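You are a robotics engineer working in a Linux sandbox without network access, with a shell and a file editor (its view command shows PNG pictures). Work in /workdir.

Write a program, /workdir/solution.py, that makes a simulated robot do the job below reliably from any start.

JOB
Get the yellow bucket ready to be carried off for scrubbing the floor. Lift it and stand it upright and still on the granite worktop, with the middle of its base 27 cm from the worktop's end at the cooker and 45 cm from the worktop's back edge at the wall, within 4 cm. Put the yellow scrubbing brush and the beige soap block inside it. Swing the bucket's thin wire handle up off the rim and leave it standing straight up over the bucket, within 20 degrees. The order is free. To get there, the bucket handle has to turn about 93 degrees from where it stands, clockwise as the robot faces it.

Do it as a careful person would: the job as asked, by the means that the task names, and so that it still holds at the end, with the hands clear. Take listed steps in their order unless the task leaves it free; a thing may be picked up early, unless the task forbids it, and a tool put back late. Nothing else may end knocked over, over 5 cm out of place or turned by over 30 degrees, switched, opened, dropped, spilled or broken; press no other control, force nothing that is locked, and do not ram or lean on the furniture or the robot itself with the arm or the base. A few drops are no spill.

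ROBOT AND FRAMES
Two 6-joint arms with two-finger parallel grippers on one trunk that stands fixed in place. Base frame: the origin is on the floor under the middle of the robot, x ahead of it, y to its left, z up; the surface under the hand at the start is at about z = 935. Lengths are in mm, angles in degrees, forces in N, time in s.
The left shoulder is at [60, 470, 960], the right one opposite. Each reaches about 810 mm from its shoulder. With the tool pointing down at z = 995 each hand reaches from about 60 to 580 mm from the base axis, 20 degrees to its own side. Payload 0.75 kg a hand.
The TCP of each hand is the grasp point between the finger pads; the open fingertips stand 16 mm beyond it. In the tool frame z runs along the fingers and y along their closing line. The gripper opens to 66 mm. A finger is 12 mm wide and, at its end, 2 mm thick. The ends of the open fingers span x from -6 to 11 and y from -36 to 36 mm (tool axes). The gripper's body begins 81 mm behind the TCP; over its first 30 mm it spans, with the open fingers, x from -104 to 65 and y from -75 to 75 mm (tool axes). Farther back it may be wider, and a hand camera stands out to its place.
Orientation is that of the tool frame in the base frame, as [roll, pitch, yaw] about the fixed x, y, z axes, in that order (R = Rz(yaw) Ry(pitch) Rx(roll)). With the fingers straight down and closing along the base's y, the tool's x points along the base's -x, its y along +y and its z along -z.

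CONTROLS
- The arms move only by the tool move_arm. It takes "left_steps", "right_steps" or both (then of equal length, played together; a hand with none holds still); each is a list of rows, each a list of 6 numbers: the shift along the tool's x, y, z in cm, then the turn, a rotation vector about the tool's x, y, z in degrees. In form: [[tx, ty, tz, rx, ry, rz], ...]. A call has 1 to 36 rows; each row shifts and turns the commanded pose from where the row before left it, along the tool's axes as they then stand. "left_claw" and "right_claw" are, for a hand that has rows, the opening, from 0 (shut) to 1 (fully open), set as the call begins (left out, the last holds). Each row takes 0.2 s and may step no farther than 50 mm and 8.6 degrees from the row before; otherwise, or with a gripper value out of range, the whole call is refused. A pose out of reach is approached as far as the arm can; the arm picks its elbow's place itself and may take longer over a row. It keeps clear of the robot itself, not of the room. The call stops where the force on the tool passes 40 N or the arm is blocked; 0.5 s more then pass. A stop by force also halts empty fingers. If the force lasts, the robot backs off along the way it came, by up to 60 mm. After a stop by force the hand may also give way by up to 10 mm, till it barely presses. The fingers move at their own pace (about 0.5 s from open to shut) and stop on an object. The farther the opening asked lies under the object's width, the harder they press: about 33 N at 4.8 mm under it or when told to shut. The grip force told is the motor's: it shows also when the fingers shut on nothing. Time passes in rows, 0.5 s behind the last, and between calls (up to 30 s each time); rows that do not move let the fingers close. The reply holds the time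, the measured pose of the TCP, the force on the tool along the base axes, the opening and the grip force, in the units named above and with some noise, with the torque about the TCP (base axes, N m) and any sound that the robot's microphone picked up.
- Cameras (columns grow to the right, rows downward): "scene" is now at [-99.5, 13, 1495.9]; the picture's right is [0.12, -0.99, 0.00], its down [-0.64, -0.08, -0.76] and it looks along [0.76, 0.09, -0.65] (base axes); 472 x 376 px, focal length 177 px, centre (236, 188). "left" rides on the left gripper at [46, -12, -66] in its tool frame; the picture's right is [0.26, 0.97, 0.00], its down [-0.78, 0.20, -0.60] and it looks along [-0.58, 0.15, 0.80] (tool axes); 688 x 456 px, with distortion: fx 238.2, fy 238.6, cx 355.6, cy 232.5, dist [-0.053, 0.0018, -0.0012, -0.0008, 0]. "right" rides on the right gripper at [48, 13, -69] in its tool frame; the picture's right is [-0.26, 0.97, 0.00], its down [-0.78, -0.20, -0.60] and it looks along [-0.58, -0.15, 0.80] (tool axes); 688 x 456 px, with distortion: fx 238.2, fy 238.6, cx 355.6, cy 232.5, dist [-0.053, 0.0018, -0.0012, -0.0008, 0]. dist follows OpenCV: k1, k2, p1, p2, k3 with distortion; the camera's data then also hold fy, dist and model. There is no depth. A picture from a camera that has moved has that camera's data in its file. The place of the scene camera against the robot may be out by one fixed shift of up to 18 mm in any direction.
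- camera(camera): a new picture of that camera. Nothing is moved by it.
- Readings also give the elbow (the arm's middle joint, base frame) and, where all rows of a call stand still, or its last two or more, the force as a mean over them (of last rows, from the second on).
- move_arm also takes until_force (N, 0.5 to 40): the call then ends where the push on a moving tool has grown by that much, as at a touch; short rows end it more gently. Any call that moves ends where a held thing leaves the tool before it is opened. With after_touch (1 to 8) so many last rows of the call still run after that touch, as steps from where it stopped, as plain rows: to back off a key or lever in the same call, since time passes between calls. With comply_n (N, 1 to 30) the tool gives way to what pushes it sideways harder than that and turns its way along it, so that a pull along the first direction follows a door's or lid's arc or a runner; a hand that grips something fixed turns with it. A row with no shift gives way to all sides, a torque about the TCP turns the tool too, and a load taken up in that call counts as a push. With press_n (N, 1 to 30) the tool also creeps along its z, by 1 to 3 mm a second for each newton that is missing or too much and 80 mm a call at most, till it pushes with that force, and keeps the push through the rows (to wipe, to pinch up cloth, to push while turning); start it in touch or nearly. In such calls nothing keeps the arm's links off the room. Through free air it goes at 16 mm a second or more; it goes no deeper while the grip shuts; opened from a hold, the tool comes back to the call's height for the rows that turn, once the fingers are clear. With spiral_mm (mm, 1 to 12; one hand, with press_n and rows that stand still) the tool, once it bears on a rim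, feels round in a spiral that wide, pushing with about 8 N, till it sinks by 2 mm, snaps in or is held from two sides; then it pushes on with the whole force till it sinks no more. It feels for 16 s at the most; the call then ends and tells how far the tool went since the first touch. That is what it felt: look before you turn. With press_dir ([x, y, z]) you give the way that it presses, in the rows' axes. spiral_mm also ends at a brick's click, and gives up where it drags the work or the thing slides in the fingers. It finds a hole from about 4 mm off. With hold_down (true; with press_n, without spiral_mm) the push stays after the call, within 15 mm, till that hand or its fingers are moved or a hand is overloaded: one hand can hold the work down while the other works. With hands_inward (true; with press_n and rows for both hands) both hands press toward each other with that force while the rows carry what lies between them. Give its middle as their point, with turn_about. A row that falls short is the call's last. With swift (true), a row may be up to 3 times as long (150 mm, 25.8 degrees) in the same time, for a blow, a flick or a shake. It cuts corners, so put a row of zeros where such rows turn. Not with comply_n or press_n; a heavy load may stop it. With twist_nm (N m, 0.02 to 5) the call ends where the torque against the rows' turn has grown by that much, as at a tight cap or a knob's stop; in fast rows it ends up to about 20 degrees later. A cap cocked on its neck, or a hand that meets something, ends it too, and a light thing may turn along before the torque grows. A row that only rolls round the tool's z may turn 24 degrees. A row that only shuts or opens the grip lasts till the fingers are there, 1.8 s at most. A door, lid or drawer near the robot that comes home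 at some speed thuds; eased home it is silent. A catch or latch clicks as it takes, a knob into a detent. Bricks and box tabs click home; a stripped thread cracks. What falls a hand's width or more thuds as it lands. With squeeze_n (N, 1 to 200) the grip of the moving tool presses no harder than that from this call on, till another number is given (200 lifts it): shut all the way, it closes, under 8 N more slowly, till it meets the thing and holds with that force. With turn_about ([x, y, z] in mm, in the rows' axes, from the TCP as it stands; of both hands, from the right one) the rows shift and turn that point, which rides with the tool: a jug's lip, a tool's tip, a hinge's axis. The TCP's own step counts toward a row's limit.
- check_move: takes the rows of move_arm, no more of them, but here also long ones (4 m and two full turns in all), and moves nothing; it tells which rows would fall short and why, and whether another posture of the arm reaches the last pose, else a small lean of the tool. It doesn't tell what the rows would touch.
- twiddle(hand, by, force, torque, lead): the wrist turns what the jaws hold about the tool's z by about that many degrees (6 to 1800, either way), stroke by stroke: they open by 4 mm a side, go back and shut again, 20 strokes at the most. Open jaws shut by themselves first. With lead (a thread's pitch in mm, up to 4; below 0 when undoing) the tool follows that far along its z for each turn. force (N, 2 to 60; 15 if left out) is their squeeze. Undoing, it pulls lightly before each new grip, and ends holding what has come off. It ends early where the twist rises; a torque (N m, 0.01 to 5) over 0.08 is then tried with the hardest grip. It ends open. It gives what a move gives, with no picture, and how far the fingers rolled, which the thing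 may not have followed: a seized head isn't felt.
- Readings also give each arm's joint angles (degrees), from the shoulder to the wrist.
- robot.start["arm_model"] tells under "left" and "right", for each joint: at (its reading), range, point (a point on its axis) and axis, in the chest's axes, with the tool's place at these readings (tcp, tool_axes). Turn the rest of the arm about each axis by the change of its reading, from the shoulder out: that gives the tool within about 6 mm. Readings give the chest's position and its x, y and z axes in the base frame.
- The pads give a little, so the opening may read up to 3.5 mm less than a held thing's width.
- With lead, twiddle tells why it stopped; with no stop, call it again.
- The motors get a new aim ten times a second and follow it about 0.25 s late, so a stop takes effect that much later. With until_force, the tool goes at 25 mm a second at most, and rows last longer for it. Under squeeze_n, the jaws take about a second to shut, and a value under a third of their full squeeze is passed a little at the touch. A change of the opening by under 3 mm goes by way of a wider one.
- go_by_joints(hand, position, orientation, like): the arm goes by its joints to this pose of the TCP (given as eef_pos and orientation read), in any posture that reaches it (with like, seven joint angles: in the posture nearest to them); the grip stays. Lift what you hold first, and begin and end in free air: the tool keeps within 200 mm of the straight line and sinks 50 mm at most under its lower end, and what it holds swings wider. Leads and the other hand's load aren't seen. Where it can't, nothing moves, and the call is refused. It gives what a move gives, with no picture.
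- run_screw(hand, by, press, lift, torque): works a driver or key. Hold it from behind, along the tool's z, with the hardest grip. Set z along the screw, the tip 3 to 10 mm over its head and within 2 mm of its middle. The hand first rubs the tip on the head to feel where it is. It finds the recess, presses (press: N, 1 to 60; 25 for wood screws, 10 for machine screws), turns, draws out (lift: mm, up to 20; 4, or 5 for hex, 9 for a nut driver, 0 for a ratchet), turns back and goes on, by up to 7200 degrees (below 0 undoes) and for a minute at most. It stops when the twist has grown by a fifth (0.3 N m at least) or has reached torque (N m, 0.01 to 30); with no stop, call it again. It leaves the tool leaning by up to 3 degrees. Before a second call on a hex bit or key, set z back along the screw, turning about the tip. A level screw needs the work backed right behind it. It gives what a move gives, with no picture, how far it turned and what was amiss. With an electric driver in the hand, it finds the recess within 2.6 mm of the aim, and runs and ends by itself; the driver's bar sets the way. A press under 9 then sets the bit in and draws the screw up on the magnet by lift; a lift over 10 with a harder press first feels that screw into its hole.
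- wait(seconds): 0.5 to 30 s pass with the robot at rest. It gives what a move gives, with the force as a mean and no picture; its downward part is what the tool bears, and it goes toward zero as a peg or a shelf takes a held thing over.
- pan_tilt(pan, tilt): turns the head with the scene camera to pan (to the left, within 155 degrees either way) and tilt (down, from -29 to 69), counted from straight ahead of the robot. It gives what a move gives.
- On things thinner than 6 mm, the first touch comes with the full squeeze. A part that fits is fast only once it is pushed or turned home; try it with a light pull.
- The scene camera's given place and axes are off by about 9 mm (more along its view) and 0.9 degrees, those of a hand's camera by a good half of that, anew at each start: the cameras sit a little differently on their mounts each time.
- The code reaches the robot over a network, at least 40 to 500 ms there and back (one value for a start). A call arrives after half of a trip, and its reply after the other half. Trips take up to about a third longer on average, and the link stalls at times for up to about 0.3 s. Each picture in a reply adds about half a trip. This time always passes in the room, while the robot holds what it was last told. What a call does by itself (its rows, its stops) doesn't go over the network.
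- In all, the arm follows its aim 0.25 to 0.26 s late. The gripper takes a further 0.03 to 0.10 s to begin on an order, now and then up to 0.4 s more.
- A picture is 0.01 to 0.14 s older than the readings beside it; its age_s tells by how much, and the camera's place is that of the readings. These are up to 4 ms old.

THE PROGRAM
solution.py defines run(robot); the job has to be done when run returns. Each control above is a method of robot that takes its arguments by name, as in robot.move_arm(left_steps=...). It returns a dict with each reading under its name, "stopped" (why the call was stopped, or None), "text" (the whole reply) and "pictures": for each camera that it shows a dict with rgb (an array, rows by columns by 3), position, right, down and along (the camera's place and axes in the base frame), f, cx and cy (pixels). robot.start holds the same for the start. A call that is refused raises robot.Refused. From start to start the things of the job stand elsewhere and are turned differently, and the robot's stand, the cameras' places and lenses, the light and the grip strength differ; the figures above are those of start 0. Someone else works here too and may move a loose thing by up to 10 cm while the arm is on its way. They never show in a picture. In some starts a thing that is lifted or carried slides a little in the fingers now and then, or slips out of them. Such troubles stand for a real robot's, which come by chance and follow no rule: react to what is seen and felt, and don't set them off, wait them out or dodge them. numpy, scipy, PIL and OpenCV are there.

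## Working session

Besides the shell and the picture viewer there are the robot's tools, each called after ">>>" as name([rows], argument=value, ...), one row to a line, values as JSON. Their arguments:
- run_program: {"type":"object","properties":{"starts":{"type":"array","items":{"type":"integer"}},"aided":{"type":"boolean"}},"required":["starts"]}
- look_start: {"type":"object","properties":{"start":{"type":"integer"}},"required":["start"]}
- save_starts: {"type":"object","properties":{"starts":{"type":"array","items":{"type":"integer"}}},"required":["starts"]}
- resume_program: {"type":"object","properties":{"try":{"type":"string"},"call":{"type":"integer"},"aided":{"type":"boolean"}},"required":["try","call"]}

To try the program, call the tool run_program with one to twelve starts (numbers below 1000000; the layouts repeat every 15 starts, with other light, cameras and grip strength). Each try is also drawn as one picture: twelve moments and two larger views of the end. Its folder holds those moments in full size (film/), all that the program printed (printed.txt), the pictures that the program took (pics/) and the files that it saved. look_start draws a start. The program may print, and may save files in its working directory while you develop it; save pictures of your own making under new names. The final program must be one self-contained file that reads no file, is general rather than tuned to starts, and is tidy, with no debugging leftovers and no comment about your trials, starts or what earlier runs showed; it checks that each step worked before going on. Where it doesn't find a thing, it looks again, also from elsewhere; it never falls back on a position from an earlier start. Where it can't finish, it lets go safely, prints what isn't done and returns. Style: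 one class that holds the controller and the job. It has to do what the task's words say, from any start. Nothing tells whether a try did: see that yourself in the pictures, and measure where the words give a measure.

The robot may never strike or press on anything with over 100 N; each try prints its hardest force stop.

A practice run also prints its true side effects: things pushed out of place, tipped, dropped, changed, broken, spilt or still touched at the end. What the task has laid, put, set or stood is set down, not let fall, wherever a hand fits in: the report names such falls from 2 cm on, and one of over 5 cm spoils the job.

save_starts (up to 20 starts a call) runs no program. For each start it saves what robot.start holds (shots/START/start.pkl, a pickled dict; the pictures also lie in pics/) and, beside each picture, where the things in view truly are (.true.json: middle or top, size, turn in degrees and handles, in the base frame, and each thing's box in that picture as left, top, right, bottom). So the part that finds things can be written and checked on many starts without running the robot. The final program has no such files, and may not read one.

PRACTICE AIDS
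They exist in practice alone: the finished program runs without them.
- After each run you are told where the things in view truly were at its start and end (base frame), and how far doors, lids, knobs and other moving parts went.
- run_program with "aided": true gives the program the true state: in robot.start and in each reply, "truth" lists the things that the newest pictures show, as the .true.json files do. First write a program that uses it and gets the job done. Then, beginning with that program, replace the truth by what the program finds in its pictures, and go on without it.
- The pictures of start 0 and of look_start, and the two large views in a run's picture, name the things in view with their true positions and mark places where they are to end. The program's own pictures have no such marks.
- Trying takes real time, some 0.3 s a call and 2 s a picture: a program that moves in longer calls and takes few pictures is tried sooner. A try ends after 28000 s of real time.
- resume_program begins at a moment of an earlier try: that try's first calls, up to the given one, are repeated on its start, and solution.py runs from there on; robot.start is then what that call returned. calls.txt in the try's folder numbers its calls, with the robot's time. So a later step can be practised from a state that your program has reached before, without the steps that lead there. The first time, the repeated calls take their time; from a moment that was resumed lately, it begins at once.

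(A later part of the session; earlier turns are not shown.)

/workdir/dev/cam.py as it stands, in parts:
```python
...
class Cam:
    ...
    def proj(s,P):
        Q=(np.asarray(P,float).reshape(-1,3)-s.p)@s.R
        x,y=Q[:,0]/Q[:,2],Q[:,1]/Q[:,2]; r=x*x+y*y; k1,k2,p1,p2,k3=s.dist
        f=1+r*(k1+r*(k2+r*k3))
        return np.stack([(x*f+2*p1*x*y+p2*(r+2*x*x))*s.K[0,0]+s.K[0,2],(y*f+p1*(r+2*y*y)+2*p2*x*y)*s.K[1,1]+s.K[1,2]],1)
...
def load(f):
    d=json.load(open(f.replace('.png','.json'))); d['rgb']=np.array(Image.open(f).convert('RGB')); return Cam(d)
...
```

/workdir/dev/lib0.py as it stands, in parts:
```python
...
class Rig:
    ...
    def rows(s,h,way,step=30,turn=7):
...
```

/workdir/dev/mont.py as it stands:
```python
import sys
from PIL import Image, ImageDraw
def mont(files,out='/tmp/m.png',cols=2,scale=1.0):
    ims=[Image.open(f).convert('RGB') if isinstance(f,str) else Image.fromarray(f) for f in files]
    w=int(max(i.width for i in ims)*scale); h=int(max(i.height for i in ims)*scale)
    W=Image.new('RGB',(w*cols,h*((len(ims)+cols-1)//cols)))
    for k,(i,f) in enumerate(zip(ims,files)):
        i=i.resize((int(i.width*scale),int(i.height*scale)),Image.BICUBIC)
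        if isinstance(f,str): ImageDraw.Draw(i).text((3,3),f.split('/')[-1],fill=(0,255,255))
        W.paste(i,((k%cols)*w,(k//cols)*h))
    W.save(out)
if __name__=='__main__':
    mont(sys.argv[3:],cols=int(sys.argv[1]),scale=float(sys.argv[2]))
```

```bash
cd /workdir/dev; cat > motion.py <<'EOF'
import math
import cv2
import numpy as np
from scipy.optimize import least_squares
from scipy.spatial.transform import Rotation

UP = np.array([0.0, 0.0, 1.0])
SHOULDER = {"left": np.array([60.0, 470.0, 960.0]), "right": np.array([60.0, -470.0, 960.0])}
UPPER_ARM, FOREARM, HAND, ELBOW_KINK = 305.9, 300.0, 199.7, 11.31


def unit(v):
    return np.asarray(v, float) / np.linalg.norm(v)


def way_to(azimuth):
    return np.array([math.cos(math.radians(azimuth)), math.sin(math.radians(azimuth)), 0.0])


def azimuth_of(v):
    return math.degrees(math.atan2(v[1], v[0]))


def wrap(angle, period=360.0):
    return (angle + period / 2) % period - period / 2


def rot_y(angle):
    c, s = math.cos(math.radians(angle)), math.sin(math.radians(angle))
    return np.array([[c, 0.0, s], [0.0, 1.0, 0.0], [-s, 0.0, c]])


def rot_z(angle):
    c, s = math.cos(math.radians(angle)), math.sin(math.radians(angle))
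    return np.array([[c, -s, 0.0], [s, c, 0.0], [0.0, 0.0, 1.0]])


def rot_vector(degrees):
    return cv2.Rodrigues(np.radians(np.asarray(degrees, float)))[0]


def turn_of(matrix):
    return Rotation.from_matrix(matrix).as_rotvec(degrees=True)


def tool(heading, lean, spin=0.0):
    """Tool axes: fingers down, leaning towards a heading, then spun about the fingers."""
    return rot_z(heading) @ rot_y(180.0 - lean) @ rot_z(spin)


def tool_from(fingers, closing):
    z = unit(fingers)
    y = unit(closing - z * (z @ closing))
    return np.column_stack([np.cross(y, z), y, z])


def joints_for(hand, position, axes):
    """Waist, shoulder, elbow, forearm roll, wrist pitch and spin, or None if out of reach."""
    x, y, z = position - HAND * axes[:, 2] - SHOULDER[hand]
    span = math.sqrt(x * x + y * y + z * z)
    if not 150.0 < span < UPPER_ARM + FOREARM - 0.5:
        return None
    waist = math.degrees(math.atan2(y, x))
    line = math.atan2(math.hypot(x, y), z)
    upper = math.degrees(line - math.acos((UPPER_ARM ** 2 + span ** 2 - FOREARM ** 2) / (2 * UPPER_ARM * span)))
    fore = math.degrees(line + math.acos((FOREARM ** 2 + span ** 2 - UPPER_ARM ** 2) / (2 * FOREARM * span)))
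    m = (rot_z(waist) @ rot_y(fore)).T @ axes
    wrist = [math.atan2(m[1, 2], m[0, 2]), math.acos(max(-1.0, min(1.0, m[2, 2]))), math.atan2(m[2, 1], -m[2, 0])]
    return np.array([waist, upper - ELBOW_KINK, fore - upper + ELBOW_KINK, *np.degrees(wrist)])


def pose_for(hand, q):
    upper, fore = rot_z(q[0]) @ rot_y(q[1] + ELBOW_KINK), rot_z(q[0]) @ rot_y(q[1] + q[2])
    axes = fore @ rot_z(q[3]) @ rot_y(q[4]) @ rot_z(q[5])
    return SHOULDER[hand] + UPPER_ARM * upper[:, 2] + FOREARM * fore[:, 2] + HAND * axes[:, 2], axes


def ease(q):
    """How far, in degrees, a posture is from the joints' limits, the stretched arm and the straight wrist."""
    if q is None:
        return -99.0
    return min(q[2] - 28.0, 165.0 - q[2], 100.0 - abs(q[3]), q[4] - 12.0, 121.0 - q[4], 165.0 - abs(q[5]), q[1] + 60.0)


def between(start, way, step, turn):
    """The poses along straight lines from start through way, at most step mm and turn degrees apart."""
    poses, (p0, r0) = [], start
    for p1, r1 in way:
        swing = turn_of(r0.T @ r1)
        count = max(1, math.ceil(max(np.linalg.norm(p1 - p0) / step, np.linalg.norm(swing) / turn)))
        poses += [(p0 + (p1 - p0) * k / count, r0 @ rot_vector(swing * k / count)) for k in range(1, count + 1)]
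        p0, r0 = p1, r1
    return poses


class Arms:
    def __init__(self, robot):
        self.robot = robot
        self.reading = robot.start
        self.meant = {hand: self.pose(hand) for hand in SHOULDER}
        self.told = dict(self.meant)
        self.sense = {hand: np.zeros(6) for hand in SHOULDER}
        self.trim = {hand: np.zeros(6) for hand in SHOULDER}

    def pose(self, hand):
        axes = Rotation.from_euler("xyz", self.reading[hand + "_orientation"], degrees=True).as_matrix()
        return np.array(self.reading[hand + "_eef_pos"], float), axes

    def opening(self, hand):
        return self.reading[hand + "_gripper_width"]

    def lead(self, hand, pose, q):
        """The pose to command so that the soft, sticking joints come to rest at the given one."""
        if q is None:
            return pose
        reach = np.linalg.norm((pose[0] - 100.0 * pose[1][:, 2] - SHOULDER[hand])[:2]) / 500.0 - 0.8
        sag = np.array([0.0, 0.8 + 2.1 * reach, -0.05 - 1.1 * reach, 0.0, 0.23, 0.0])
        friction = np.array([0.14, 0.92 + 0.7 * reach, 0.48, 0.12, 0.23, 0.2])
        return pose_for(hand, q - sag + friction * self.sense[hand] + self.trim[hand])

    def play(self, hand, aims, claw=None, **options):
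        """Sends commanded poses as rows. Returns why the arm stopped early, or None."""
        rows, (p, r) = [], self.told[hand]
        for p1, r1 in between(self.told[hand], aims, 48.0, 8.3):
            rows.append([float(v) for v in (*(r.T @ (p1 - p) / 10.0), *turn_of(r.T @ r1))])
            p, r = p1, r1
        if claw is not None:
            options[hand + "_claw"] = float(np.clip(claw / 66.0, 0.0, 1.0))
        self.told[hand] = (p, r)
        for first in range(0, len(rows), 36):
            self.reading = self.robot.move_arm(**{hand + "_steps": rows[first:first + 36]}, **options)
            if self.reading["stopped"]:
                self.meant[hand] = self.told[hand] = self.pose(hand)
                self.trim[hand][:] = 0.0
                return self.reading["stopped"]
        return None

    def move(self, hand, *way, step=30.0, turn=7.0, within=None, claw=None, **options):
        """Goes through the poses in straight lines; with within, settles that near the last one."""
        aims = []
        extreme = joints_for(hand, *self.meant[hand])
        for pose in between(self.meant[hand], way, step, turn):
            q = joints_for(hand, *pose)
            if q is not None and extreme is not None:
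                change = wrap(q - extreme)
                moved = (np.abs(change) > 0.15) | (change * self.sense[hand] > 0)
                self.sense[hand][moved] = np.sign(change[moved])
                q, extreme = q, np.where(moved, q, extreme)
            aims.append(self.lead(hand, pose, q))
        self.meant[hand] = way[-1]
        stopped = self.play(hand, aims, claw, **options)
        if within and not stopped:
            stopped = self.settle(hand, within)
        return stopped

    def settle(self, hand, within):
        pose = self.meant[hand]
        goal = joints_for(hand, *pose)
        for _ in range(4):
            now = joints_for(hand, *self.pose(hand))
            if goal is None or now is None or np.linalg.norm(self.pose(hand)[0] - pose[0]) < within:
                break
            short = wrap(goal - now)
            off = np.abs(short) > np.array([0.06, 0.08, 0.12, 0.3, 0.25, 0.6])
            self.sense[hand][off] = np.sign(short[off])
            self.trim[hand] = np.clip(self.trim[hand] + 0.8 * short * off, -4.0, 4.0)
            aim = self.lead(hand, pose, goal)
            stopped = self.play(hand, [aim, aim])
            if stopped:
                return stopped
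        return None

    def grip(self, hand, opening, rows=3, **options):
        self.play(hand, [self.told[hand]] * rows, claw=opening, **options)
        return self.opening(hand)
EOF
cat > devtools.py <<'EOF'
import pickle
np.set_printoptions(precision=1, suppress=True, linewidth=200)
class Spy:
    """logs every call"""
    def __init__(s,robot):
        s._r=robot; s.start=robot.start; s.Refused=robot.Refused; s.log=[('start',{},robot.start)]; s.truth={}; s._t(robot.start); s.n=0
    def _t(s,rep):
        for t in rep.get('truth') or []: s.truth[t['name']]=t
    def __getattr__(s,n):
        f=getattr(s._r,n)
        def g(**k):
            rep=f(**k); s.n+=1; s._t(rep); s.log.append((n,k,rep)); return rep
        return g
    def save(s): pickle.dump(s.log,open('log.pkl','wb'))
def show(j,h,tag=''):
    p,R=j.pose(h); rep=j.reading; T=j.robot.truth
    ex=''
    for n,k in (('bucket','B'),('soap block','S'),('scrubbing brush','R')):
        if n in T: ex+=f" {k}{[int(v) for v in T[n]['centre']]}y{T[n]['yaw']:.0f}t{T[n]['tilt']:.0f}"
    if 'bucket handle' in T: ex+=f" H{T['bucket handle']['now']:.0f}"
    print(f"#{j.robot.n} {tag} {h[0]} p={p} e={p-j.meant[h][0]} F={np.round(rep[h+'_wrist_force']).astype(int)} w={rep[h+'_gripper_width']} {rep['stopped'] or ''}{ex}")
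def rim_pose(c,phi,lam,flip,depth=14,rg=103,al=7):
    er,et=way_to(phi),way_to(phi+90)
    d0=-UP*math.cos(math.radians(al))-er*math.sin(math.radians(al))
    z=d0*math.cos(math.radians(lam))+et*math.sin(math.radians(lam))
    y=(er*math.cos(math.radians(al))-UP*math.sin(math.radians(al)))*flip
    return np.array([c[0],c[1],1161.-depth])+rg*er, tool_from(z,y)
EOF
python3 - <<'EOF'
exec(open('motion.py').read()); exec(open('devtools.py').read())
p=np.array([400,300,1100.]);R=tool(-20,30,40);q=joints_for('left',p,R);print(q,pose_for('left',q)[0],np.abs(pose_for('left',q)[1]-R).max())
res=[]
for phi in range(-165,-10,10):
  for lam in range(-60,61,5):
    for flip in (1,-1):
      for psi in range(-40,60,20):
        e=[]
        for c,ph in (((470,-140),phi),((500,50),phi+psi)):
            p,R=rim_pose(c,ph,lam,flip)
            e+=[ease(joints_for('right',p+UP*20,R)),ease(joints_for('right',p-R[:,2]*60,R))]
        if min(e)>3: res.append((abs(lam),phi,lam,flip,psi,round(min(e))))
print(sorted(res)[:30])
EOF
```

```text
[-28.9 -14.8 103.4   5.   61.8  29.9] [ 400.  300. 1100.] 1.1102230246251565e-16
[(50, -165, -50, -1, -20, 8), (50, -165, -50, 1, -20, 8), (50, -155, -50, -1, -40, 3), (50, -155, -50, -1, -20, 7), (50, -155, -50, 1, -40, 3), (50, -155, -50, 1, -20, 7), (50, -145, -50, -1, -40, 8), (50, -145, -50, 1, -40, 8), (50, -125, 50, -1, 40, 7), (50, -125, 50, 1, 40, 7), (50, -115, 50, -1, 40, 8), (50, -115, 50, 1, 40, 8), (50, -105, 50, -1, 20, 7), (50, -105, 50, -1, 40, 3), (50, -105, 50, 1, 20, 7), (50, -105, 50, 1, 40, 3), (50, -95, 50, -1, 20, 8), (50, -95, 50, 1, 20, 8), (50, -85, 50, -1, 0, 7), (50, -85, 50, -1, 20, 3), (50, -85, 50, 1, 0, 7), (50, -85, 50, 1, 20, 3), (50, -75, 50, -1, 0, 8), (50, -75, 50, 1, 0, 8), (50, -65, 50, -1, -20, 7), (50, -65, 50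, -1, 0, 3), (50, -55, 50, -1, -20, 8), (50, -45, 50, -1, -40, 7), (50, -45, 50, -1, -20, 3), (50, -45, 50, 1, -40, 7)]
```

```bash
cd /workdir/dev; cat > e3.py <<'EOF'
def run(robot):
    robot=Spy(robot); j=Arms(robot); T=robot.truth
    def look(*cs):
        for c in cs: robot.camera(camera=c)
    try:
        h='right'; c=np.array(T['bucket']['centre'][:2])
        fl=1 if rim_pose(c,-165,-50,1)[1][2,0]<0 else -1
        p,R=rim_pose(c,-165,-50,fl)
        j.move(h,(p-R[:,2]*100+UP*40,R),within=3); show(j,h,'pre0'); look(h)
        j.move(h,(p-R[:,2]*60,R),within=3,claw=50); show(j,h,'pre'); look(h)
        j.move(h,(p,R),step=15,within=3); show(j,h,'in'); look(h)
        j.grip(h,0,4); show(j,h,'shut'); look(h,'scene')
        j.move(h,(p+UP*30,R),step=10,within=4); show(j,h,'lift'); look(h,'scene')
        p2,R2=rim_pose((500,50),-185,-50,fl)
        j.move(h,(p2+UP*30,R2),step=15,within=4); show(j,h,'carry'); look(h,'scene')
        j.move(h,(p2,R2),step=6,within=3); show(j,h,'down'); look(h)
        j.grip(h,50,4); show(j,h,'open')
        j.move(h,(p2-R2[:,2]*80,R2),(np.array([300,-300,1230.]),tool(30,30))); look('scene'); show(j,h,'away')
        h='left'; s=np.array(T['soap block']['centre']); yaw=T['soap block']['yaw']
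        R=tool(yaw,20); p=s+UP*12-way_to(yaw)*10
        j.move(h,(p-R[:,2]*90,R),within=3,claw=66); show(j,h,'pre'); look(h)
        j.move(h,(p-R[:,2]*35,R),within=2); show(j,h,'pre'); look(h)
        j.move(h,(p,R),step=10,within=2); show(j,h,'in'); look(h)
        j.grip(h,0,4); show(j,h,'shut'); look(h)
        b=np.array([*T['bucket']['centre'][:2],0]); a=azimuth_of(b-SHOULDER[h]); u=way_to(a)
        j.move(h,(p+UP*150,R),(b-u*170+UP*1240,tool(a,35))); look(h); show(j,h,'up')
        j.move(h,(b-u*10+UP*1230,tool(a,55)),within=4); look(h,'scene'); show(j,h,'over')
        j.move(h,(b+u*10+UP*1150,tool(a,42)),step=15,within=4); look(h,'scene'); show(j,h,'in')
        j.move(h,(b+u*15+UP*1100,tool(a,36)),step=15,within=4); look(h,'scene'); show(j,h,'in')
        j.grip(h,66,4); look(h); show(j,h,'open'); print(j.reading['text'][-300:])
        j.move(h,(b+u*10+UP*1150,tool(a,42)),(b-u*10+UP*1230,tool(a,55)),(b-u*230+UP*1240,tool(a,35))); look(h,'scene'); show(j,h,'out')
    finally:
        robot.save()
EOF
cat motion.py devtools.py e3.py > ../solution.py
python3 - <<'EOF'
exec(open('motion.py').read()); exec(open('devtools.py').read())
h='left';b=np.array([500,50,0.]);a=azimuth_of(b-SHOULDER[h]); u=way_to(a)
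for p,R in [(b-u*170+UP*1240,tool(a,35)),(b-u*10+UP*1230,tool(a,55)),(b+u*10+UP*1150,tool(a,42)),(b+u*15+UP*1100,tool(a,36))]: print(joints_for(h,p,R))
EOF
```

```text
[-43.7   0.1  61.3  -0.   83.6   0. ]
[-43.7  20.7  44.7   0.   59.6  -0. ]
[-43.7  31.2  36.7  -0.   70.1   0. ]
[-43.7  34.4  38.5   0.   71.1   0. ]
```

>>> run_program(starts=[0], aided=true)

```text
start 0: the program ran to its end; ended at 51 s after 52 calls; force stops 0; side effects: jabon01 was dropped, not set down; soap block was let fall 12 cm into its place; picture: runs/005_start0/film.png
truly, at the start (base frame, mm): bucket middle [470.0, -140.0, 1055.0], turned 180.0 degrees; far worktop top [510.0, 170.0, 949.0], turned -90.0 degrees; scrubbing brush middle [575.0, 287.0, 991.0], turned 91.0 degrees; soap block middle [439.0, 344.0, 968.0], turned -25.0 degrees; bucket handle middle [470.0, -34.0, 1139.0], turned to 93.0 degrees (shut 93.0, open -93.0); front left burner knob middle [318.0, -473.0, 832.0], turned to 0.0 degrees (shut 0.0, open 180.0); back left burner knob middle [318.0, -545.0, 832.0], turned to 0.0 degrees (shut 0.0, open 180.0); oven dial middle [318.0, -340.0, 832.0], turned to 0.0 degrees (shut 0.0, open 240.0); middle burner knob middle [318.0, -618.0, 832.0], turned to 0.0 degrees (shut 0.0, open 180.0); cooker glass lid middle [542.0, -675.0, 940.0], turned to -0.0 degrees (shut 0.0, open 90.0); oven light button middle [323.0, -750.0, 850.0], slid to -0.0 (shut 0.0, open 3.0)
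truly, at the end (base frame, mm): bucket middle [499.0, 45.0, 1055.0], turned 159.0 degrees; far worktop top [510.0, 170.0, 949.0], turned -90.0 degrees; scrubbing brush middle [575.0, 287.0, 991.0], turned 91.0 degrees; bucket handle middle [537.0, 144.0, 1139.0], turned to 93.0 degrees (shut 93.0, open -93.0); oven dial middle [318.0, -340.0, 832.0], turned to 0.0 degrees (shut 0.0, open 240.0); front left burner knob middle [318.0, -473.0, 832.0], turned to 0.0 degrees (shut 0.0, open 180.0)
truly, parts that move: bucket handle turns from 93 (shut) to -93 (open) degrees: 93 at the start, 93 to 93 on the way, 93 at the end; front left burner knob turns from 0 (shut) to 180 (open) degrees: 0 at the start, 0 to 0 on the way, 0 at the end; back left burner knob turns from 0 (shut) to 180 (open) degrees: 0 at the start, 0 to 0 on the way, 0 at the end; oven dial turns from 0 (shut) to 240 (open) degrees: 0 at the start, 0 to 0 on the way, 0 at the end; middle burner knob turns from 0 (shut) to 180 (open) degrees: 0 at the start, 0 to 0 on the way, 0 at the end; cooker glass lid turns from 0 (shut) to 90 (open) degrees: -0 at the start, -0 to -0 on the way, -0 at the end; oven light button slides from 0 (shut) to 3 (open) mm: -0 at the start, -0 to -0 on the way, -0 at the end
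12 lift r p=[ 369.3 -166.9 1173.9] e=[-1.2 -0.2 -3.1] F=[-14  -6 -11] w=5.5  B[459, -150, 1072]y175t7 S[439, 344, 968]y-25t0 R[575, 287, 991]y91t0 H93
#16 carry r p=[ 396.8   59.2 1175.4] e=[-0.6  0.2 -1.6] F=[-19 -23 -18] w=4.8  B[491, 42, 1076]y157t6 S[439, 344, 968]y-25t0 R[575, 287, 991]y91t0 H93
#23 down r p=[ 396.3   59.  1146.9] e=[-1.1  0.  -0.1] F=[10 13  7] w=5.5  B[499, 45, 1056]y159t1 S[439, 344, 968]y-25t0 R[575, 287, 991]y91t0 H93
#25 open r p=[ 400.2   55.8 1145.8] e=[ 2.8 -3.2 -1.2] F=[ 8 11  5] w=49.6  B[499, 45, 1055]y159t0 S[439, 344, 968]y-25t0 R[575, 287, 991]y91t0 H93
#27 away r p=[ 301.7 -296.6 1223.5] e=[ 1.7  3.4 -6.5] F=[ 7  7 11] w=49.6  B[499, 45, 1055]y159t0 S[439, 344, 968]y-25t0 R[575, 287, 991]y91t0 H93
#28 pre l p=[ 400.5  363.7 1064.9] e=[-1.5  2.5  0.3] F=[1 0 7] w=65.9  B[499, 45, 1055]y159t0 S[439, 344, 968]y-25t0 R[575, 287, 991]y91t0 H93
#30 pre l p=[ 417.7  353.9 1014. ] e=[-1.4  0.6  1.1] F=[2 1 7] w=65.9  B[499, 45, 1055]y159t0 S[439, 344, 968]y-25t0 R[575, 287, 991]y91t0 H93
#32 in l p=[430.2 348.8 980.4] e=[0.3 0.6 0.4] F=[3 0 7] w=65.9  B[499, 45, 1055]y159t0 S[439, 344, 968]y-25t0 R[575, 287, 991]y91t0 H93
#34 shut l p=[430.4 348.3 979.2] e=[ 0.5  0.1 -0.8] F=[ 4  1 11] w=52.7  B[499, 45, 1055]y159t0 S[440, 344, 968]y-25t0 R[575, 287, 991]y91t0 H93
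#37 up l p=[ 375.7  163.  1235.8] e=[-1.2 -0.2 -4.2] F=[-11  12 -18] w=52.7  B[499, 45, 1055]y159t0 S[384, 155, 1227]y-46t14 R[575, 287, 991]y91t0 H93
#41 over l p=[ 494.3   52.2 1229.5] e=[ 2.5  0.2 -0.5] F=[-18  16 -19] w=52.7  B[499, 45, 1055]y159t0 S[507, 45, 1226]y-45t35 R[575, 287, 991]y91t0 H93
#44 in l p=[ 509.8   38.8 1150.3] e=[3.6 0.8 0.3] F=[-20  21 -19] w=52.7  B[499, 45, 1055]y159t0 S[521, 32, 1143]y-45t22 R[575, 287, 991]y91t0 H93
#47 in l p=[ 512.9   35.4 1100.5] e=[3.1 0.8 0.5] F=[ 3 -2  4] w=52.7  B[499, 45, 1055]y159t0 S[523, 29, 1092]y-45t15 R[575, 287, 991]y91t0 H93
#49 open l p=[ 512.8   35.5 1100. ] e=[3.  0.9 0. ] F=[-8 10 -4] w=65.9  B[499, 45, 1055]y159t0 S[525, 27, 971]y-44t0 R[575, 287, 991]y91t0 H93
r_force: 0.0
right_joint angles: [38.2, -23.6, 0.0, 85.8, -4.2, 89.5, 8.8]
right_elbow: [7.9, -511.0, 1259.2]
left joints allow a turn about the tool's z of: [170.0, -170.0]
chest position: [0.0, -0.0, 960.0]
chest axes: [[1.0, 0.0, 0.0], [0.0, 1.0, 0.0], [0.0, 0.0, 1.0]]
head pan, tilt: [6.9, 40.4]
#52 out l p=[ 335.8  202.1 1244.3] e=[ 2.  -2.9  4.3] F=[ 8 -8 12] w=65.9  B[499, 45, 1055]y159t0 S[525, 27, 971]y-44t0 R[575, 287, 991]y91t0 H93
```

```bash
cd /workdir/runs/005_start0; head -5 printed.txt | cut -c1-130; cd pics; ls *.png | tr '\n' ' '; python3 /workdir/dev/mont.py 3 0.9 $(ls *_right.png | grep -v 000_ | sed -n '1,3p;5p') $(ls *_left.png | grep -v 000_ | sed -n '2p;4,9p;10p')
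```

```text
#1 pre0 r p=[ 382.4 -243.7 1251.1] e=[-0.4 -1.   0.3] F=[-15  -4 -15] w=65.9  B[470, -140, 1055]y180t0 S[439, 344, 968]y-25t0 R[57
#5 pre r p=[ 376.9 -213.2 1185.1] e=[-1.  -0.9 -0.2] F=[0 1 6] w=50.0  B[470, -140, 1055]y180t0 S[439, 344, 968]y-25t0 R[575, 287,
#7 in r p=[ 370.2 -167.3 1146.7] e=[-0.3 -0.6 -0.3] F=[ 0 -2  5] w=50.0  B[470, -140, 1055]y180t0 S[439, 344, 968]y-25t0 R[575, 28
#9 shut r p=[ 370.3 -166.3 1144.8] e=[-0.2  0.4 -2.2] F=[2 0 6] w=6.9  B[470, -144, 1055]y178t0 S[439, 344, 968]y-25t0 R[575, 287,
#12 lift r p=[ 369.3 -166.9 1173.9] e=[-1.2 -0.2 -3.1] F=[-14  -6 -11] w=5.5  B[459, -150, 1072]y175t7 S[439, 344, 968]y-25t0 R[57
000_left.png 000_right.png 000_scene.png 002_right.png 007_right.png 009_right.png 012_right.png 013_scene.png 015_right.png 016_scene.png 019_right.png 020_scene.png 027_right.png 031_scene.png 033_left.png 035_left.png 037_left.png 040_left.png 042_left.png 046_left.png 047_scene.png 049_left.png 050_scene.png 052_left.png 053_scene.png 055_left.png 058_left.png 059_scene.png 
```

View /tmp/m.png

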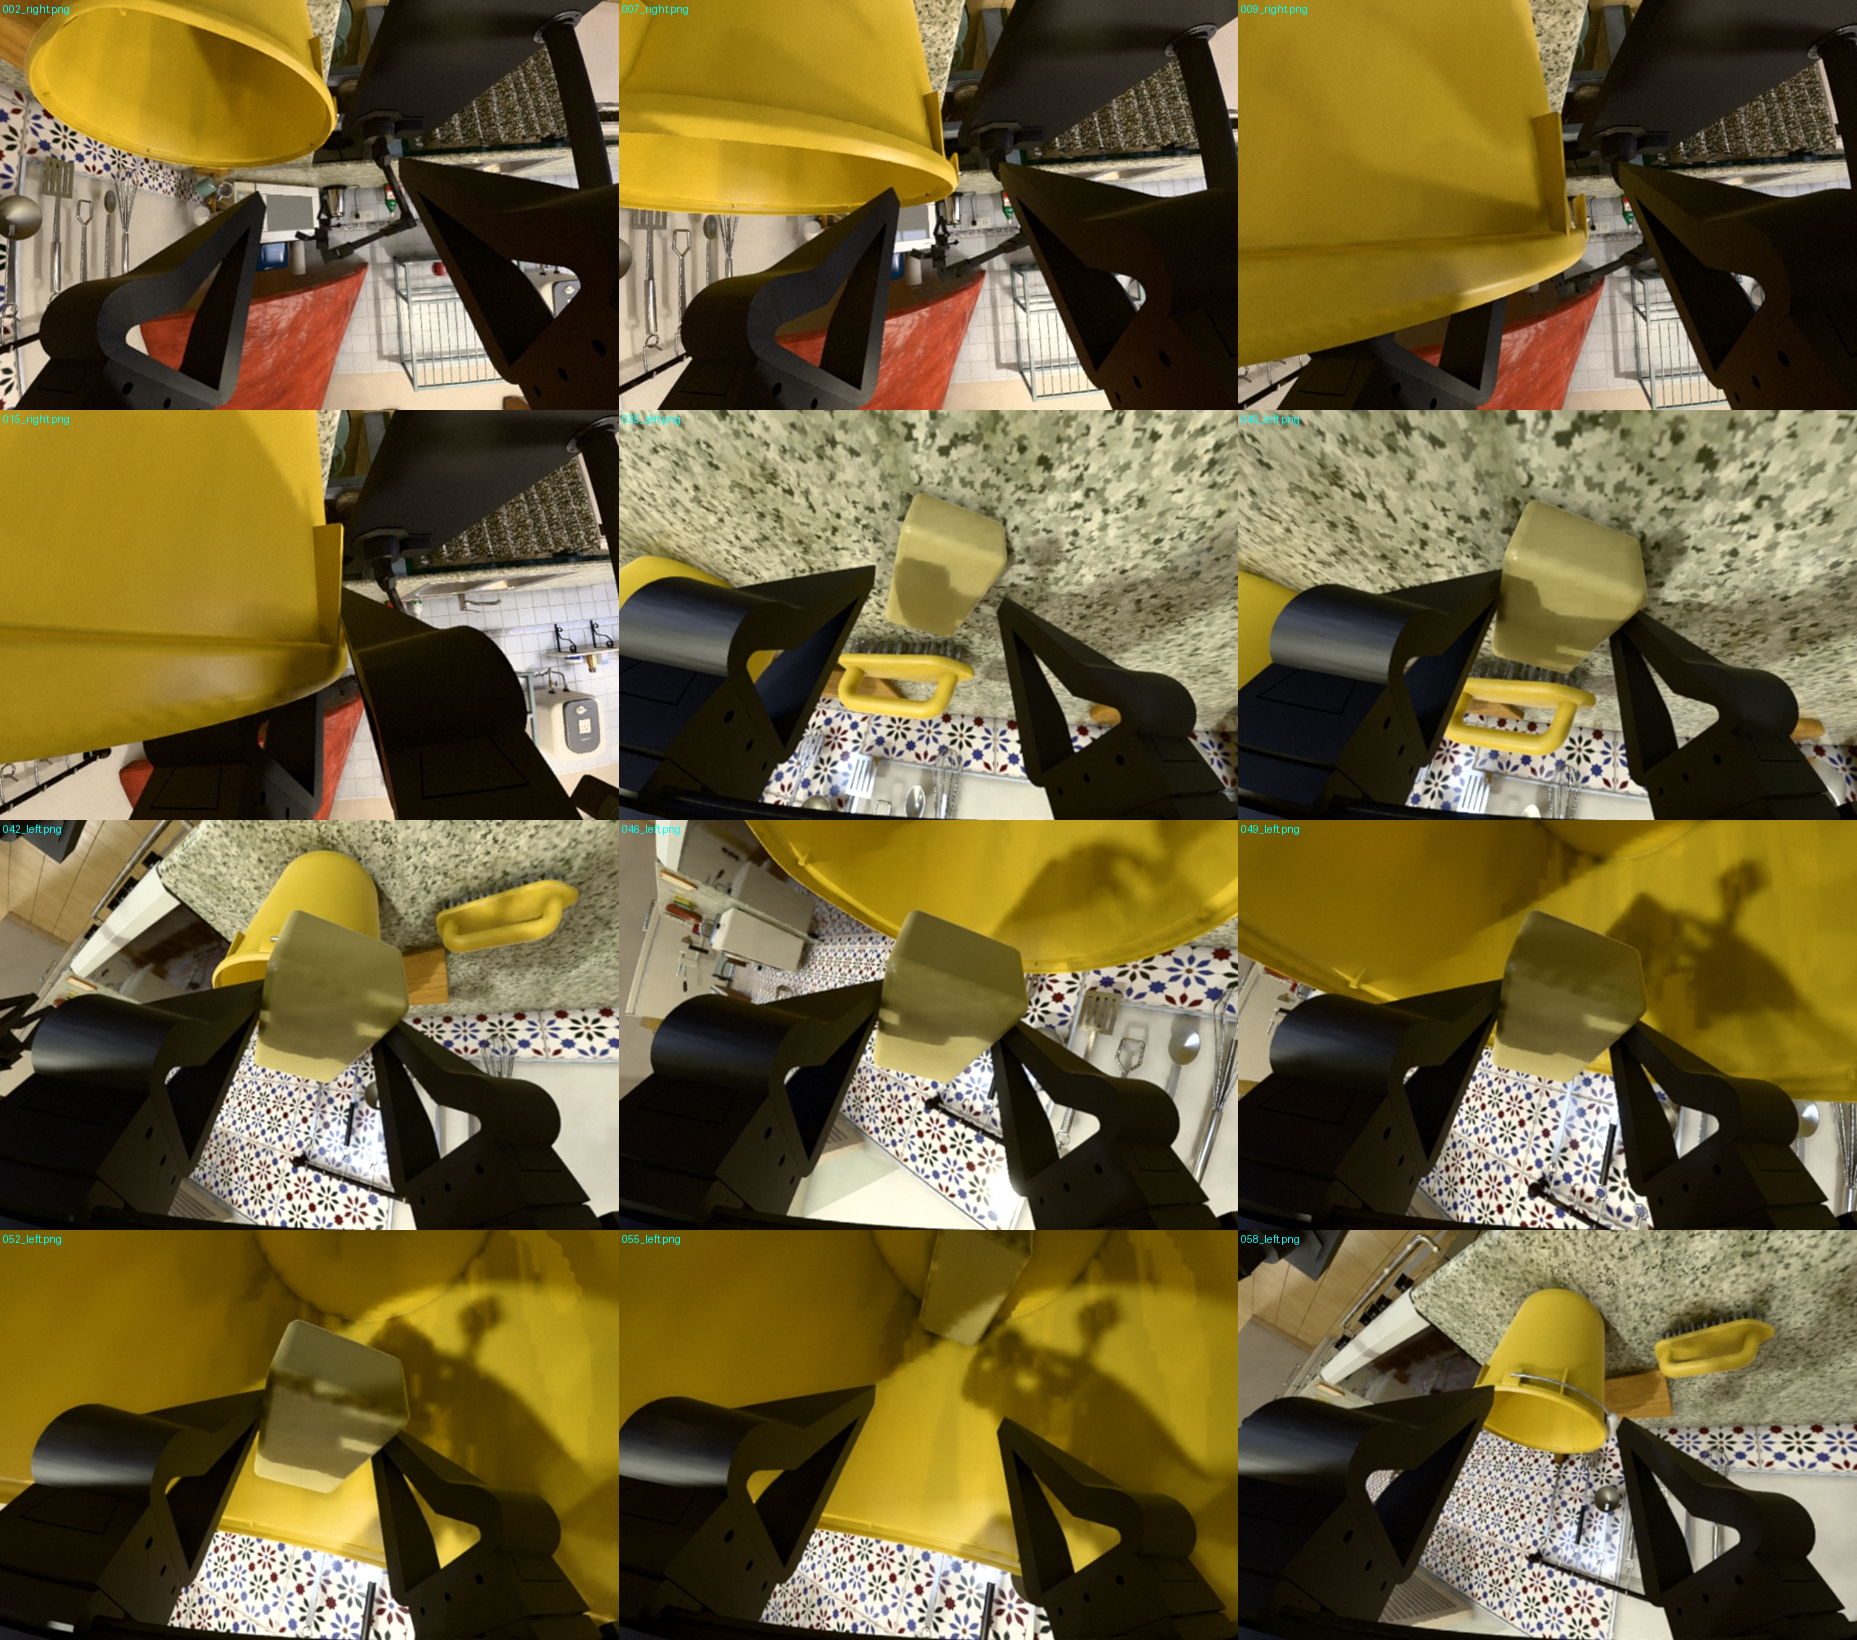

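```bash
cd /workdir/dev; cat > e4.py <<'EOF'
def run(robot):
    robot=Spy(robot); j=Arms(robot); T=robot.truth
    def look(*cs):
        for c in cs: robot.camera(camera=c)
    try:
        h='right'; c=np.array(T['bucket']['centre'][:2])
        fl=1 if rim_pose(c,-165,-50,1)[1][2,0]<0 else -1
        p,R=rim_pose(c,-165,-50,fl,depth=20)
        j.move(h,(p-R[:,2]*100+UP*40,R),(p-R[:,2]*60,R),within=3,claw=50)
        j.move(h,(p,R),step=15,within=3); show(j,h,'in')
        j.grip(h,0,4); show(j,h,'shut')
        j.move(h,(p+UP*30,R),step=10,within=4); show(j,h,'lift')
        p2,R2=rim_pose((385,130),-165,-50,fl,depth=20)
        j.move(h,(p2+UP*30,R2),step=15,within=4); show(j,h,'carry')
        j.move(h,(p2,R2),step=6,within=3); show(j,h,'down')
        j.grip(h,50,4); show(j,h,'open')
        j.move(h,(p2-R2[:,2]*80,R2),(np.array([300,-300,1230.]),tool(30,30))); look('scene')
        h='left'
        def B(): return np.array([*T['bucket']['centre'][:2],0])
        a=azimuth_of(B()-SHOULDER[h]); u=way_to(a); v=way_to(a+90)
        j.move(h,(B()-u*170+UP*1240,tool(a,20)),claw=55,within=3); look(h)
        j.move(h,(B()-u*90+UP*1260,tool(a,15)),within=3); look(h)
        j.move(h,(B()-u*20+UP*1220,tool(a,15)),within=3); look(h)
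        for z,lean,off in ((1080,0,-20),(1030,0,-20),(1000,0,-20),(980,0,-20),(1000,12,5),(985,12,5),(1000,22,25)):
            R=tool(a,lean)
            j.move(h,(B()+u*off+UP*z,R),step=10,within=3); look(h); show(j,h,f'z{z} lean{lean}')
            for name,d in (('out',u),('in',-u),('left',v),('right',-v)):
                b0=B(); p0=b0+u*off+UP*z
                for k in range(1,8):
                    j.move(h,(p0+d*k*7,R),step=4)
                    if np.linalg.norm(B()-b0)>2.5 or T['bucket']['tilt']>1: break
                rel=j.pose(h)[0]-B()
                print(f"   {name}: radial {rel@u:.0f} lateral {rel@v:.0f} z {rel[2]:.0f} moved {(B()-b0)@u:.0f},{(B()-b0)@v:.0f} tilt {T['bucket']['tilt']}")
                j.move(h,(B()+u*off+UP*z,R),step=10,within=3)
        look('scene')
    finally:
        robot.save()
EOF
cat motion.py devtools.py e4.py > ../solution.py
```

```text
(no output)
```

>>> run_program(starts=[7], aided=true)

```text
start 7: the program ran to its end; ended at 173 s after 163 calls; force stops 0; side effects: none; picture: runs/006_start7/film.png
truly, at the start (base frame, mm): bucket middle [381.0, -35.0, 1055.0], turned 76.0 degrees; far worktop top [460.0, 220.0, 949.0], turned -90.0 degrees; scrubbing brush middle [505.0, 462.0, 991.0], turned 56.0 degrees; soap block middle [314.0, 333.0, 968.0], turned -60.0 degrees; back left burner knob middle [268.0, -495.0, 832.0], turned to 0.0 degrees (shut 0.0, open 180.0); cooker glass lid middle [492.0, -625.0, 940.0], turned to -0.0 degrees (shut 0.0, open 90.0); front left burner knob middle [268.0, -423.0, 832.0], turned to 0.0 degrees (shut 0.0, open 180.0); middle burner knob middle [268.0, -568.0, 832.0], turned to 0.0 degrees (shut 0.0, open 180.0); oven dial middle [268.0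, -290.0, 832.0], turned to 0.0 degrees (shut 0.0, open 240.0); coffee cup middle [692.0, 686.0, 1196.0], turned 71.0 degrees
truly, at the end (base frame, mm): bucket middle [339.0, 171.0, 1055.0], turned 59.0 degrees; far worktop top [460.0, 220.0, 949.0], turned -90.0 degrees; scrubbing brush middle [505.0, 462.0, 991.0], turned 56.0 degrees; soap block middle [314.0, 333.0, 968.0], turned -60.0 degrees; bucket handle middle [430.0, 116.0, 1139.0], turned to 93.0 degrees (shut 93.0, open -93.0); long bread board middle [700.0, 146.0, 957.0], turned -89.0 degrees; top green drawer middle [520.0, 121.0, 645.0], slid to 0.0 (shut 0.0, open 390.0); oven dial middle [268.0, -290.0, 832.0], turned to 0.0 degrees (shut 0.0, open 240.0); front left burner knob middle [268.0, -423.0, 832.0], turned to 0.0 degrees (shut 0.0, open 180.0)
truly, parts that move: back left burner knob turns from 0 (shut) to 180 (open) degrees: 0 at the start, 0 to 0 on the way, 0 at the end; cooker glass lid turns from 0 (shut) to 90 (open) degrees: -0 at the start, -0 to -0 on the way, -0 at the end; front left burner knob turns from 0 (shut) to 180 (open) degrees: 0 at the start, 0 to 0 on the way, 0 at the end; middle burner knob turns from 0 (shut) to 180 (open) degrees: 0 at the start, 0 to 0 on the way, 0 at the end; oven dial turns from 0 (shut) to 240 (open) degrees: 0 at the start, 0 to 0 on the way, 0 at the end; top green drawer slides from 0 (shut) to 390 (open) mm: 0 at the start, 0 to 0 on the way, 0 at the end; bucket handle turns from 93 (shut) to -93 (open) degrees: 93 at the start, 93 to 93 on the way, 93 at the end
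 1055]y70t0 S[314, 333, 968]y-60t0 R[505, 462, 991]y56t0
   out: radial 28 lateral -1 z 1082 moved 0,0 tilt 0
   in: radial -44 lateral 1 z 1078 moved -6,-3 tilt 0
   left: radial -9 lateral 28 z 1082 moved -13,4 tilt 0
   right: radial -19 lateral -32 z 1082 moved -3,-3 tilt 0
#56 z1030 lean0 l p=[ 352.4  151.6 1029.9] e=[-1.  -0.  -0.1] F=[-11  14  -8] w=55.0  B[367, 137, 1055]y64t0 S[314, 333, 968]y-60t0 R[505, 462, 991]y56t0
   out: radial -6 lateral 0 z 1030 moved 7,-1 tilt 3
   in: radial -34 lateral 3 z 1029 moved -6,-2 tilt 0
   left: radial -17 lateral 16 z 1031 moved -3,3 tilt 0
   right: radial -17 lateral -21 z 1029 moved -4,-6 tilt 0
#75 z1000 lean0 l p=[342.3 153.8 999.6] e=[-0.1  1.2 -0.4] F=[ 1 -2  6] w=55.0  B[356, 138, 1055]y63t0 S[314, 333, 968]y-60t0 R[505, 462, 991]y56t0
   out: radial -14 lateral -1 z 1001 moved 7,2 tilt 1
   in: radial -31 lateral 2 z 999 moved -9,-1 tilt 0
   left: radial -19 lateral 11 z 1002 moved 0,8 tilt 0
   right: radial -17 lateral -16 z 1001 moved -2,-4 tilt 0
#92 z980 lean0 l p=[343.3 160.  979.6] e=[ 0.9  0.4 -0.4] F=[ 2 -3  5] w=55.0  B[356, 145, 1055]y62t0 S[314, 333, 968]y-60t0 R[505, 462, 991]y56t0
   out: radial -18 lateral -0 z 980 moved 4,2 tilt 0
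   in: radial -29 lateral 2 z 980 moved -4,-0 tilt 0
   left: radial -21 lateral 8 z 981 moved 1,4 tilt 0
   right: radial -21 lateral -13 z 977 moved -1,-6 tilt 0
#106 z1000 lean12 l p=[ 359.4  143.6 1000.3] e=[-0.   1.3  0.3] F=[ 12 -14   3] w=55.0  B[356, 146, 1055]y62t0 S[314, 333, 968]y-60t0 R[505, 462, 991]y56t0
   out: radial 16 lateral -1 z 1001 moved 2,2 tilt 1
   in: radial -14 lateral 3 z 1001 moved -8,-1 tilt 0
   left: radial 8 lateral 16 z 1001 moved -2,3 tilt 0
   right: radial 6 lateral -18 z 1000 moved -1,-3 tilt 0
#124 z985 lean12 l p=[352.3 150.1 985. ] e=[-1.1 -0.2  0. ] F=[ 1 -3  6] w=55.0  B[350, 154, 1055]y60t0 S[314, 333, 968]y-60t0 R[505, 462, 991]y56t0
   out: radial 14 lateral -2 z 987 moved 6,2 tilt 0
   in: radial -12 lateral 2 z 984 moved -10,-2 tilt 0
   left: radial 8 lateral 13 z 984 moved -1,6 tilt 0
   right: radial 4 lateral -16 z 984 moved -1,-4 tilt 0
#142 z1000 lean22 l p=[ 363.3  141.3 1000.7] e=[-0.7 -0.4  0.7] F=[ 11 -12   3] w=55.0  B[347, 160, 1055]y60t0 S[314, 333, 968]y-60t0 R[505, 462, 991]y56t0
   out: radial 42 lateral -2 z 1000 moved 4,1 tilt 2
   in: radial -1 lateral 2 z 1000 moved -6,-1 tilt 0
   left: radial 30 lateral 17 z 1002 moved -2,9 tilt 0
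   right: radial 30 lateral -20 z 999 moved -5,-8 tilt 0
```

```bash
cd /workdir/dev
cat > a4.py <<'EOF'
from cam import *
np.set_printoptions(precision=2,suppress=True,linewidth=200)
def col(c,P,r=1):
    u,v=np.round(c.proj(P)[0]).astype(int)
    if not(r<=u<c.rgb.shape[1]-r and r<=v<c.rgb.shape[0]-r): return np.array([1,1,1.])
    return c.rgb[v-r:v+r+1,u-r:u+r+1].reshape(-1,3).mean(0)
def f(x): return '%3d %.2f %.2f'%(x[1],x[0]/x[1],x[2]/x[1])
for i in range(15):
    c=load(f'../shots/{i}/pics/000_scene.png'); T={t['name']:t for t in json.load(open(f'../shots/{i}/pics/000_scene.true.json'))['things']}
    G=np.array(T['far worktop']['top'])+[-10,-120,0]
    l=load(f'../shots/{i}/pics/000_left.png'); r=load(f'../shots/{i}/pics/000_right.png')
    print(i,'granite',f(col(c,G+[-80,90,0],6)),'| bucket',f(col(c,T['bucket']['centre'],3)),'| soap',f(col(c,T['soap block']['centre'])),'| wood',f(col(c,G+[250,50,16])),'| Lgran',f(l.rgb[200:260,300:400].reshape(-1,3).mean(0)))
EOF
python3 a4.py
python3 - <<'EOF'
import sys; sys.path.insert(0,'/workdir/dev')
from cam import *
from mont import mont
out=[]
for f in ['../runs/003_start0/pics/014_left.png','../runs/005_start0/pics/035_left.png','../runs/005_start0/pics/058_left.png','../shots/6/pics/000_scene.png']:
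    im=load('/workdir/dev/'+f).rgb.astype(np.float32)
    if im.shape[0]<400: im=cv2.resize(im[80:308,60:404],None,fx=2,fy=2)
    b=cv2.GaussianBlur(im,(0,0),1.0)+4
    out+= [im.astype(np.uint8), cv2.applyColorMap(np.clip((1-b[...,2]/b[...,1])*255,0,255).astype(np.uint8),cv2.COLORMAP_TURBO)[...,::-1], cv2.applyColorMap(np.clip((b[...,0]/b[...,1]-0.8)*255,0,255).astype(np.uint8),cv2.COLORMAP_TURBO)[...,::-1]]
mont(out,cols=3,scale=0.8)
EOF
```

```text
0 granite 156 1.07 0.80 | bucket 156 1.16 0.49 | soap 139 1.14 0.50 | wood 116 1.38 0.39 | Lgran 165 1.02 0.79
1 granite 134 1.13 0.74 | bucket 159 1.14 0.73 | soap 120 1.24 0.43 | wood  84 1.53 0.19 | Lgran 152 1.17 0.71
2 granite 163 1.16 0.72 | bucket 166 1.20 0.53 | soap 148 1.25 0.44 | wood 105 1.46 0.29 | Lgran 129 1.13 0.70
3 granite 160 1.19 0.71 | bucket 160 1.33 0.18 | soap 141 1.29 0.42 | wood 103 1.62 0.23 | Lgran 160 1.14 0.70
4 granite 175 1.05 0.79 | bucket 161 1.18 0.22 | soap 163 1.10 0.58 | wood 130 1.33 0.42 | Lgran 173 1.06 0.74
5 granite 155 1.10 0.73 | bucket 168 1.21 0.29 | soap 141 1.20 0.45 | wood 157 1.28 0.22 | Lgran 143 1.11 0.71
6 granite 138 1.06 0.77 | bucket 127 1.20 0.18 | soap 117 1.15 0.45 | wood  94 1.40 0.26 | Lgran 135 1.07 0.75
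7 granite 158 1.05 0.79 | bucket 166 1.18 0.27 | soap 135 1.10 0.57 | wood 107 1.40 0.31 | Lgran 123 1.08 0.71
8 granite 156 1.08 0.76 | bucket 172 1.18 0.30 | soap 139 1.17 0.45 | wood  98 1.45 0.25 | Lgran 123 1.11 0.71
9 granite 175 1.15 0.74 | bucket 187 1.23 0.41 | soap 167 1.20 0.54 | wood 118 1.50 0.29 | Lgran 171 1.08 0.74
10 granite 152 1.05 0.79 | bucket 148 1.14 0.49 | soap 136 1.14 0.49 | wood 101 1.37 0.34 | Lgran 127 1.15 0.74
11 granite 142 1.11 0.77 | bucket 152 1.17 0.59 | soap 120 1.22 0.45 | wood  69 1.53 0.15 | Lgran 117 1.08 0.85
12 granite 153 1.11 0.77 | bucket 162 1.25 0.29 | soap 140 1.20 0.48 | wood 104 1.48 0.27 | Lgran 106 1.05 0.76
13 granite 159 1.16 0.73 | bucket 151 1.23 0.43 | soap 142 1.25 0.44 | wood 101 1.56 0.23 | Lgran 132 1.12 0.73
14 granite 164 1.11 0.79 | bucket 163 1.26 0.26 | soap 144 1.21 0.49 | wood 122 1.43 0.36 | Lgran 137 1.09 0.78
```

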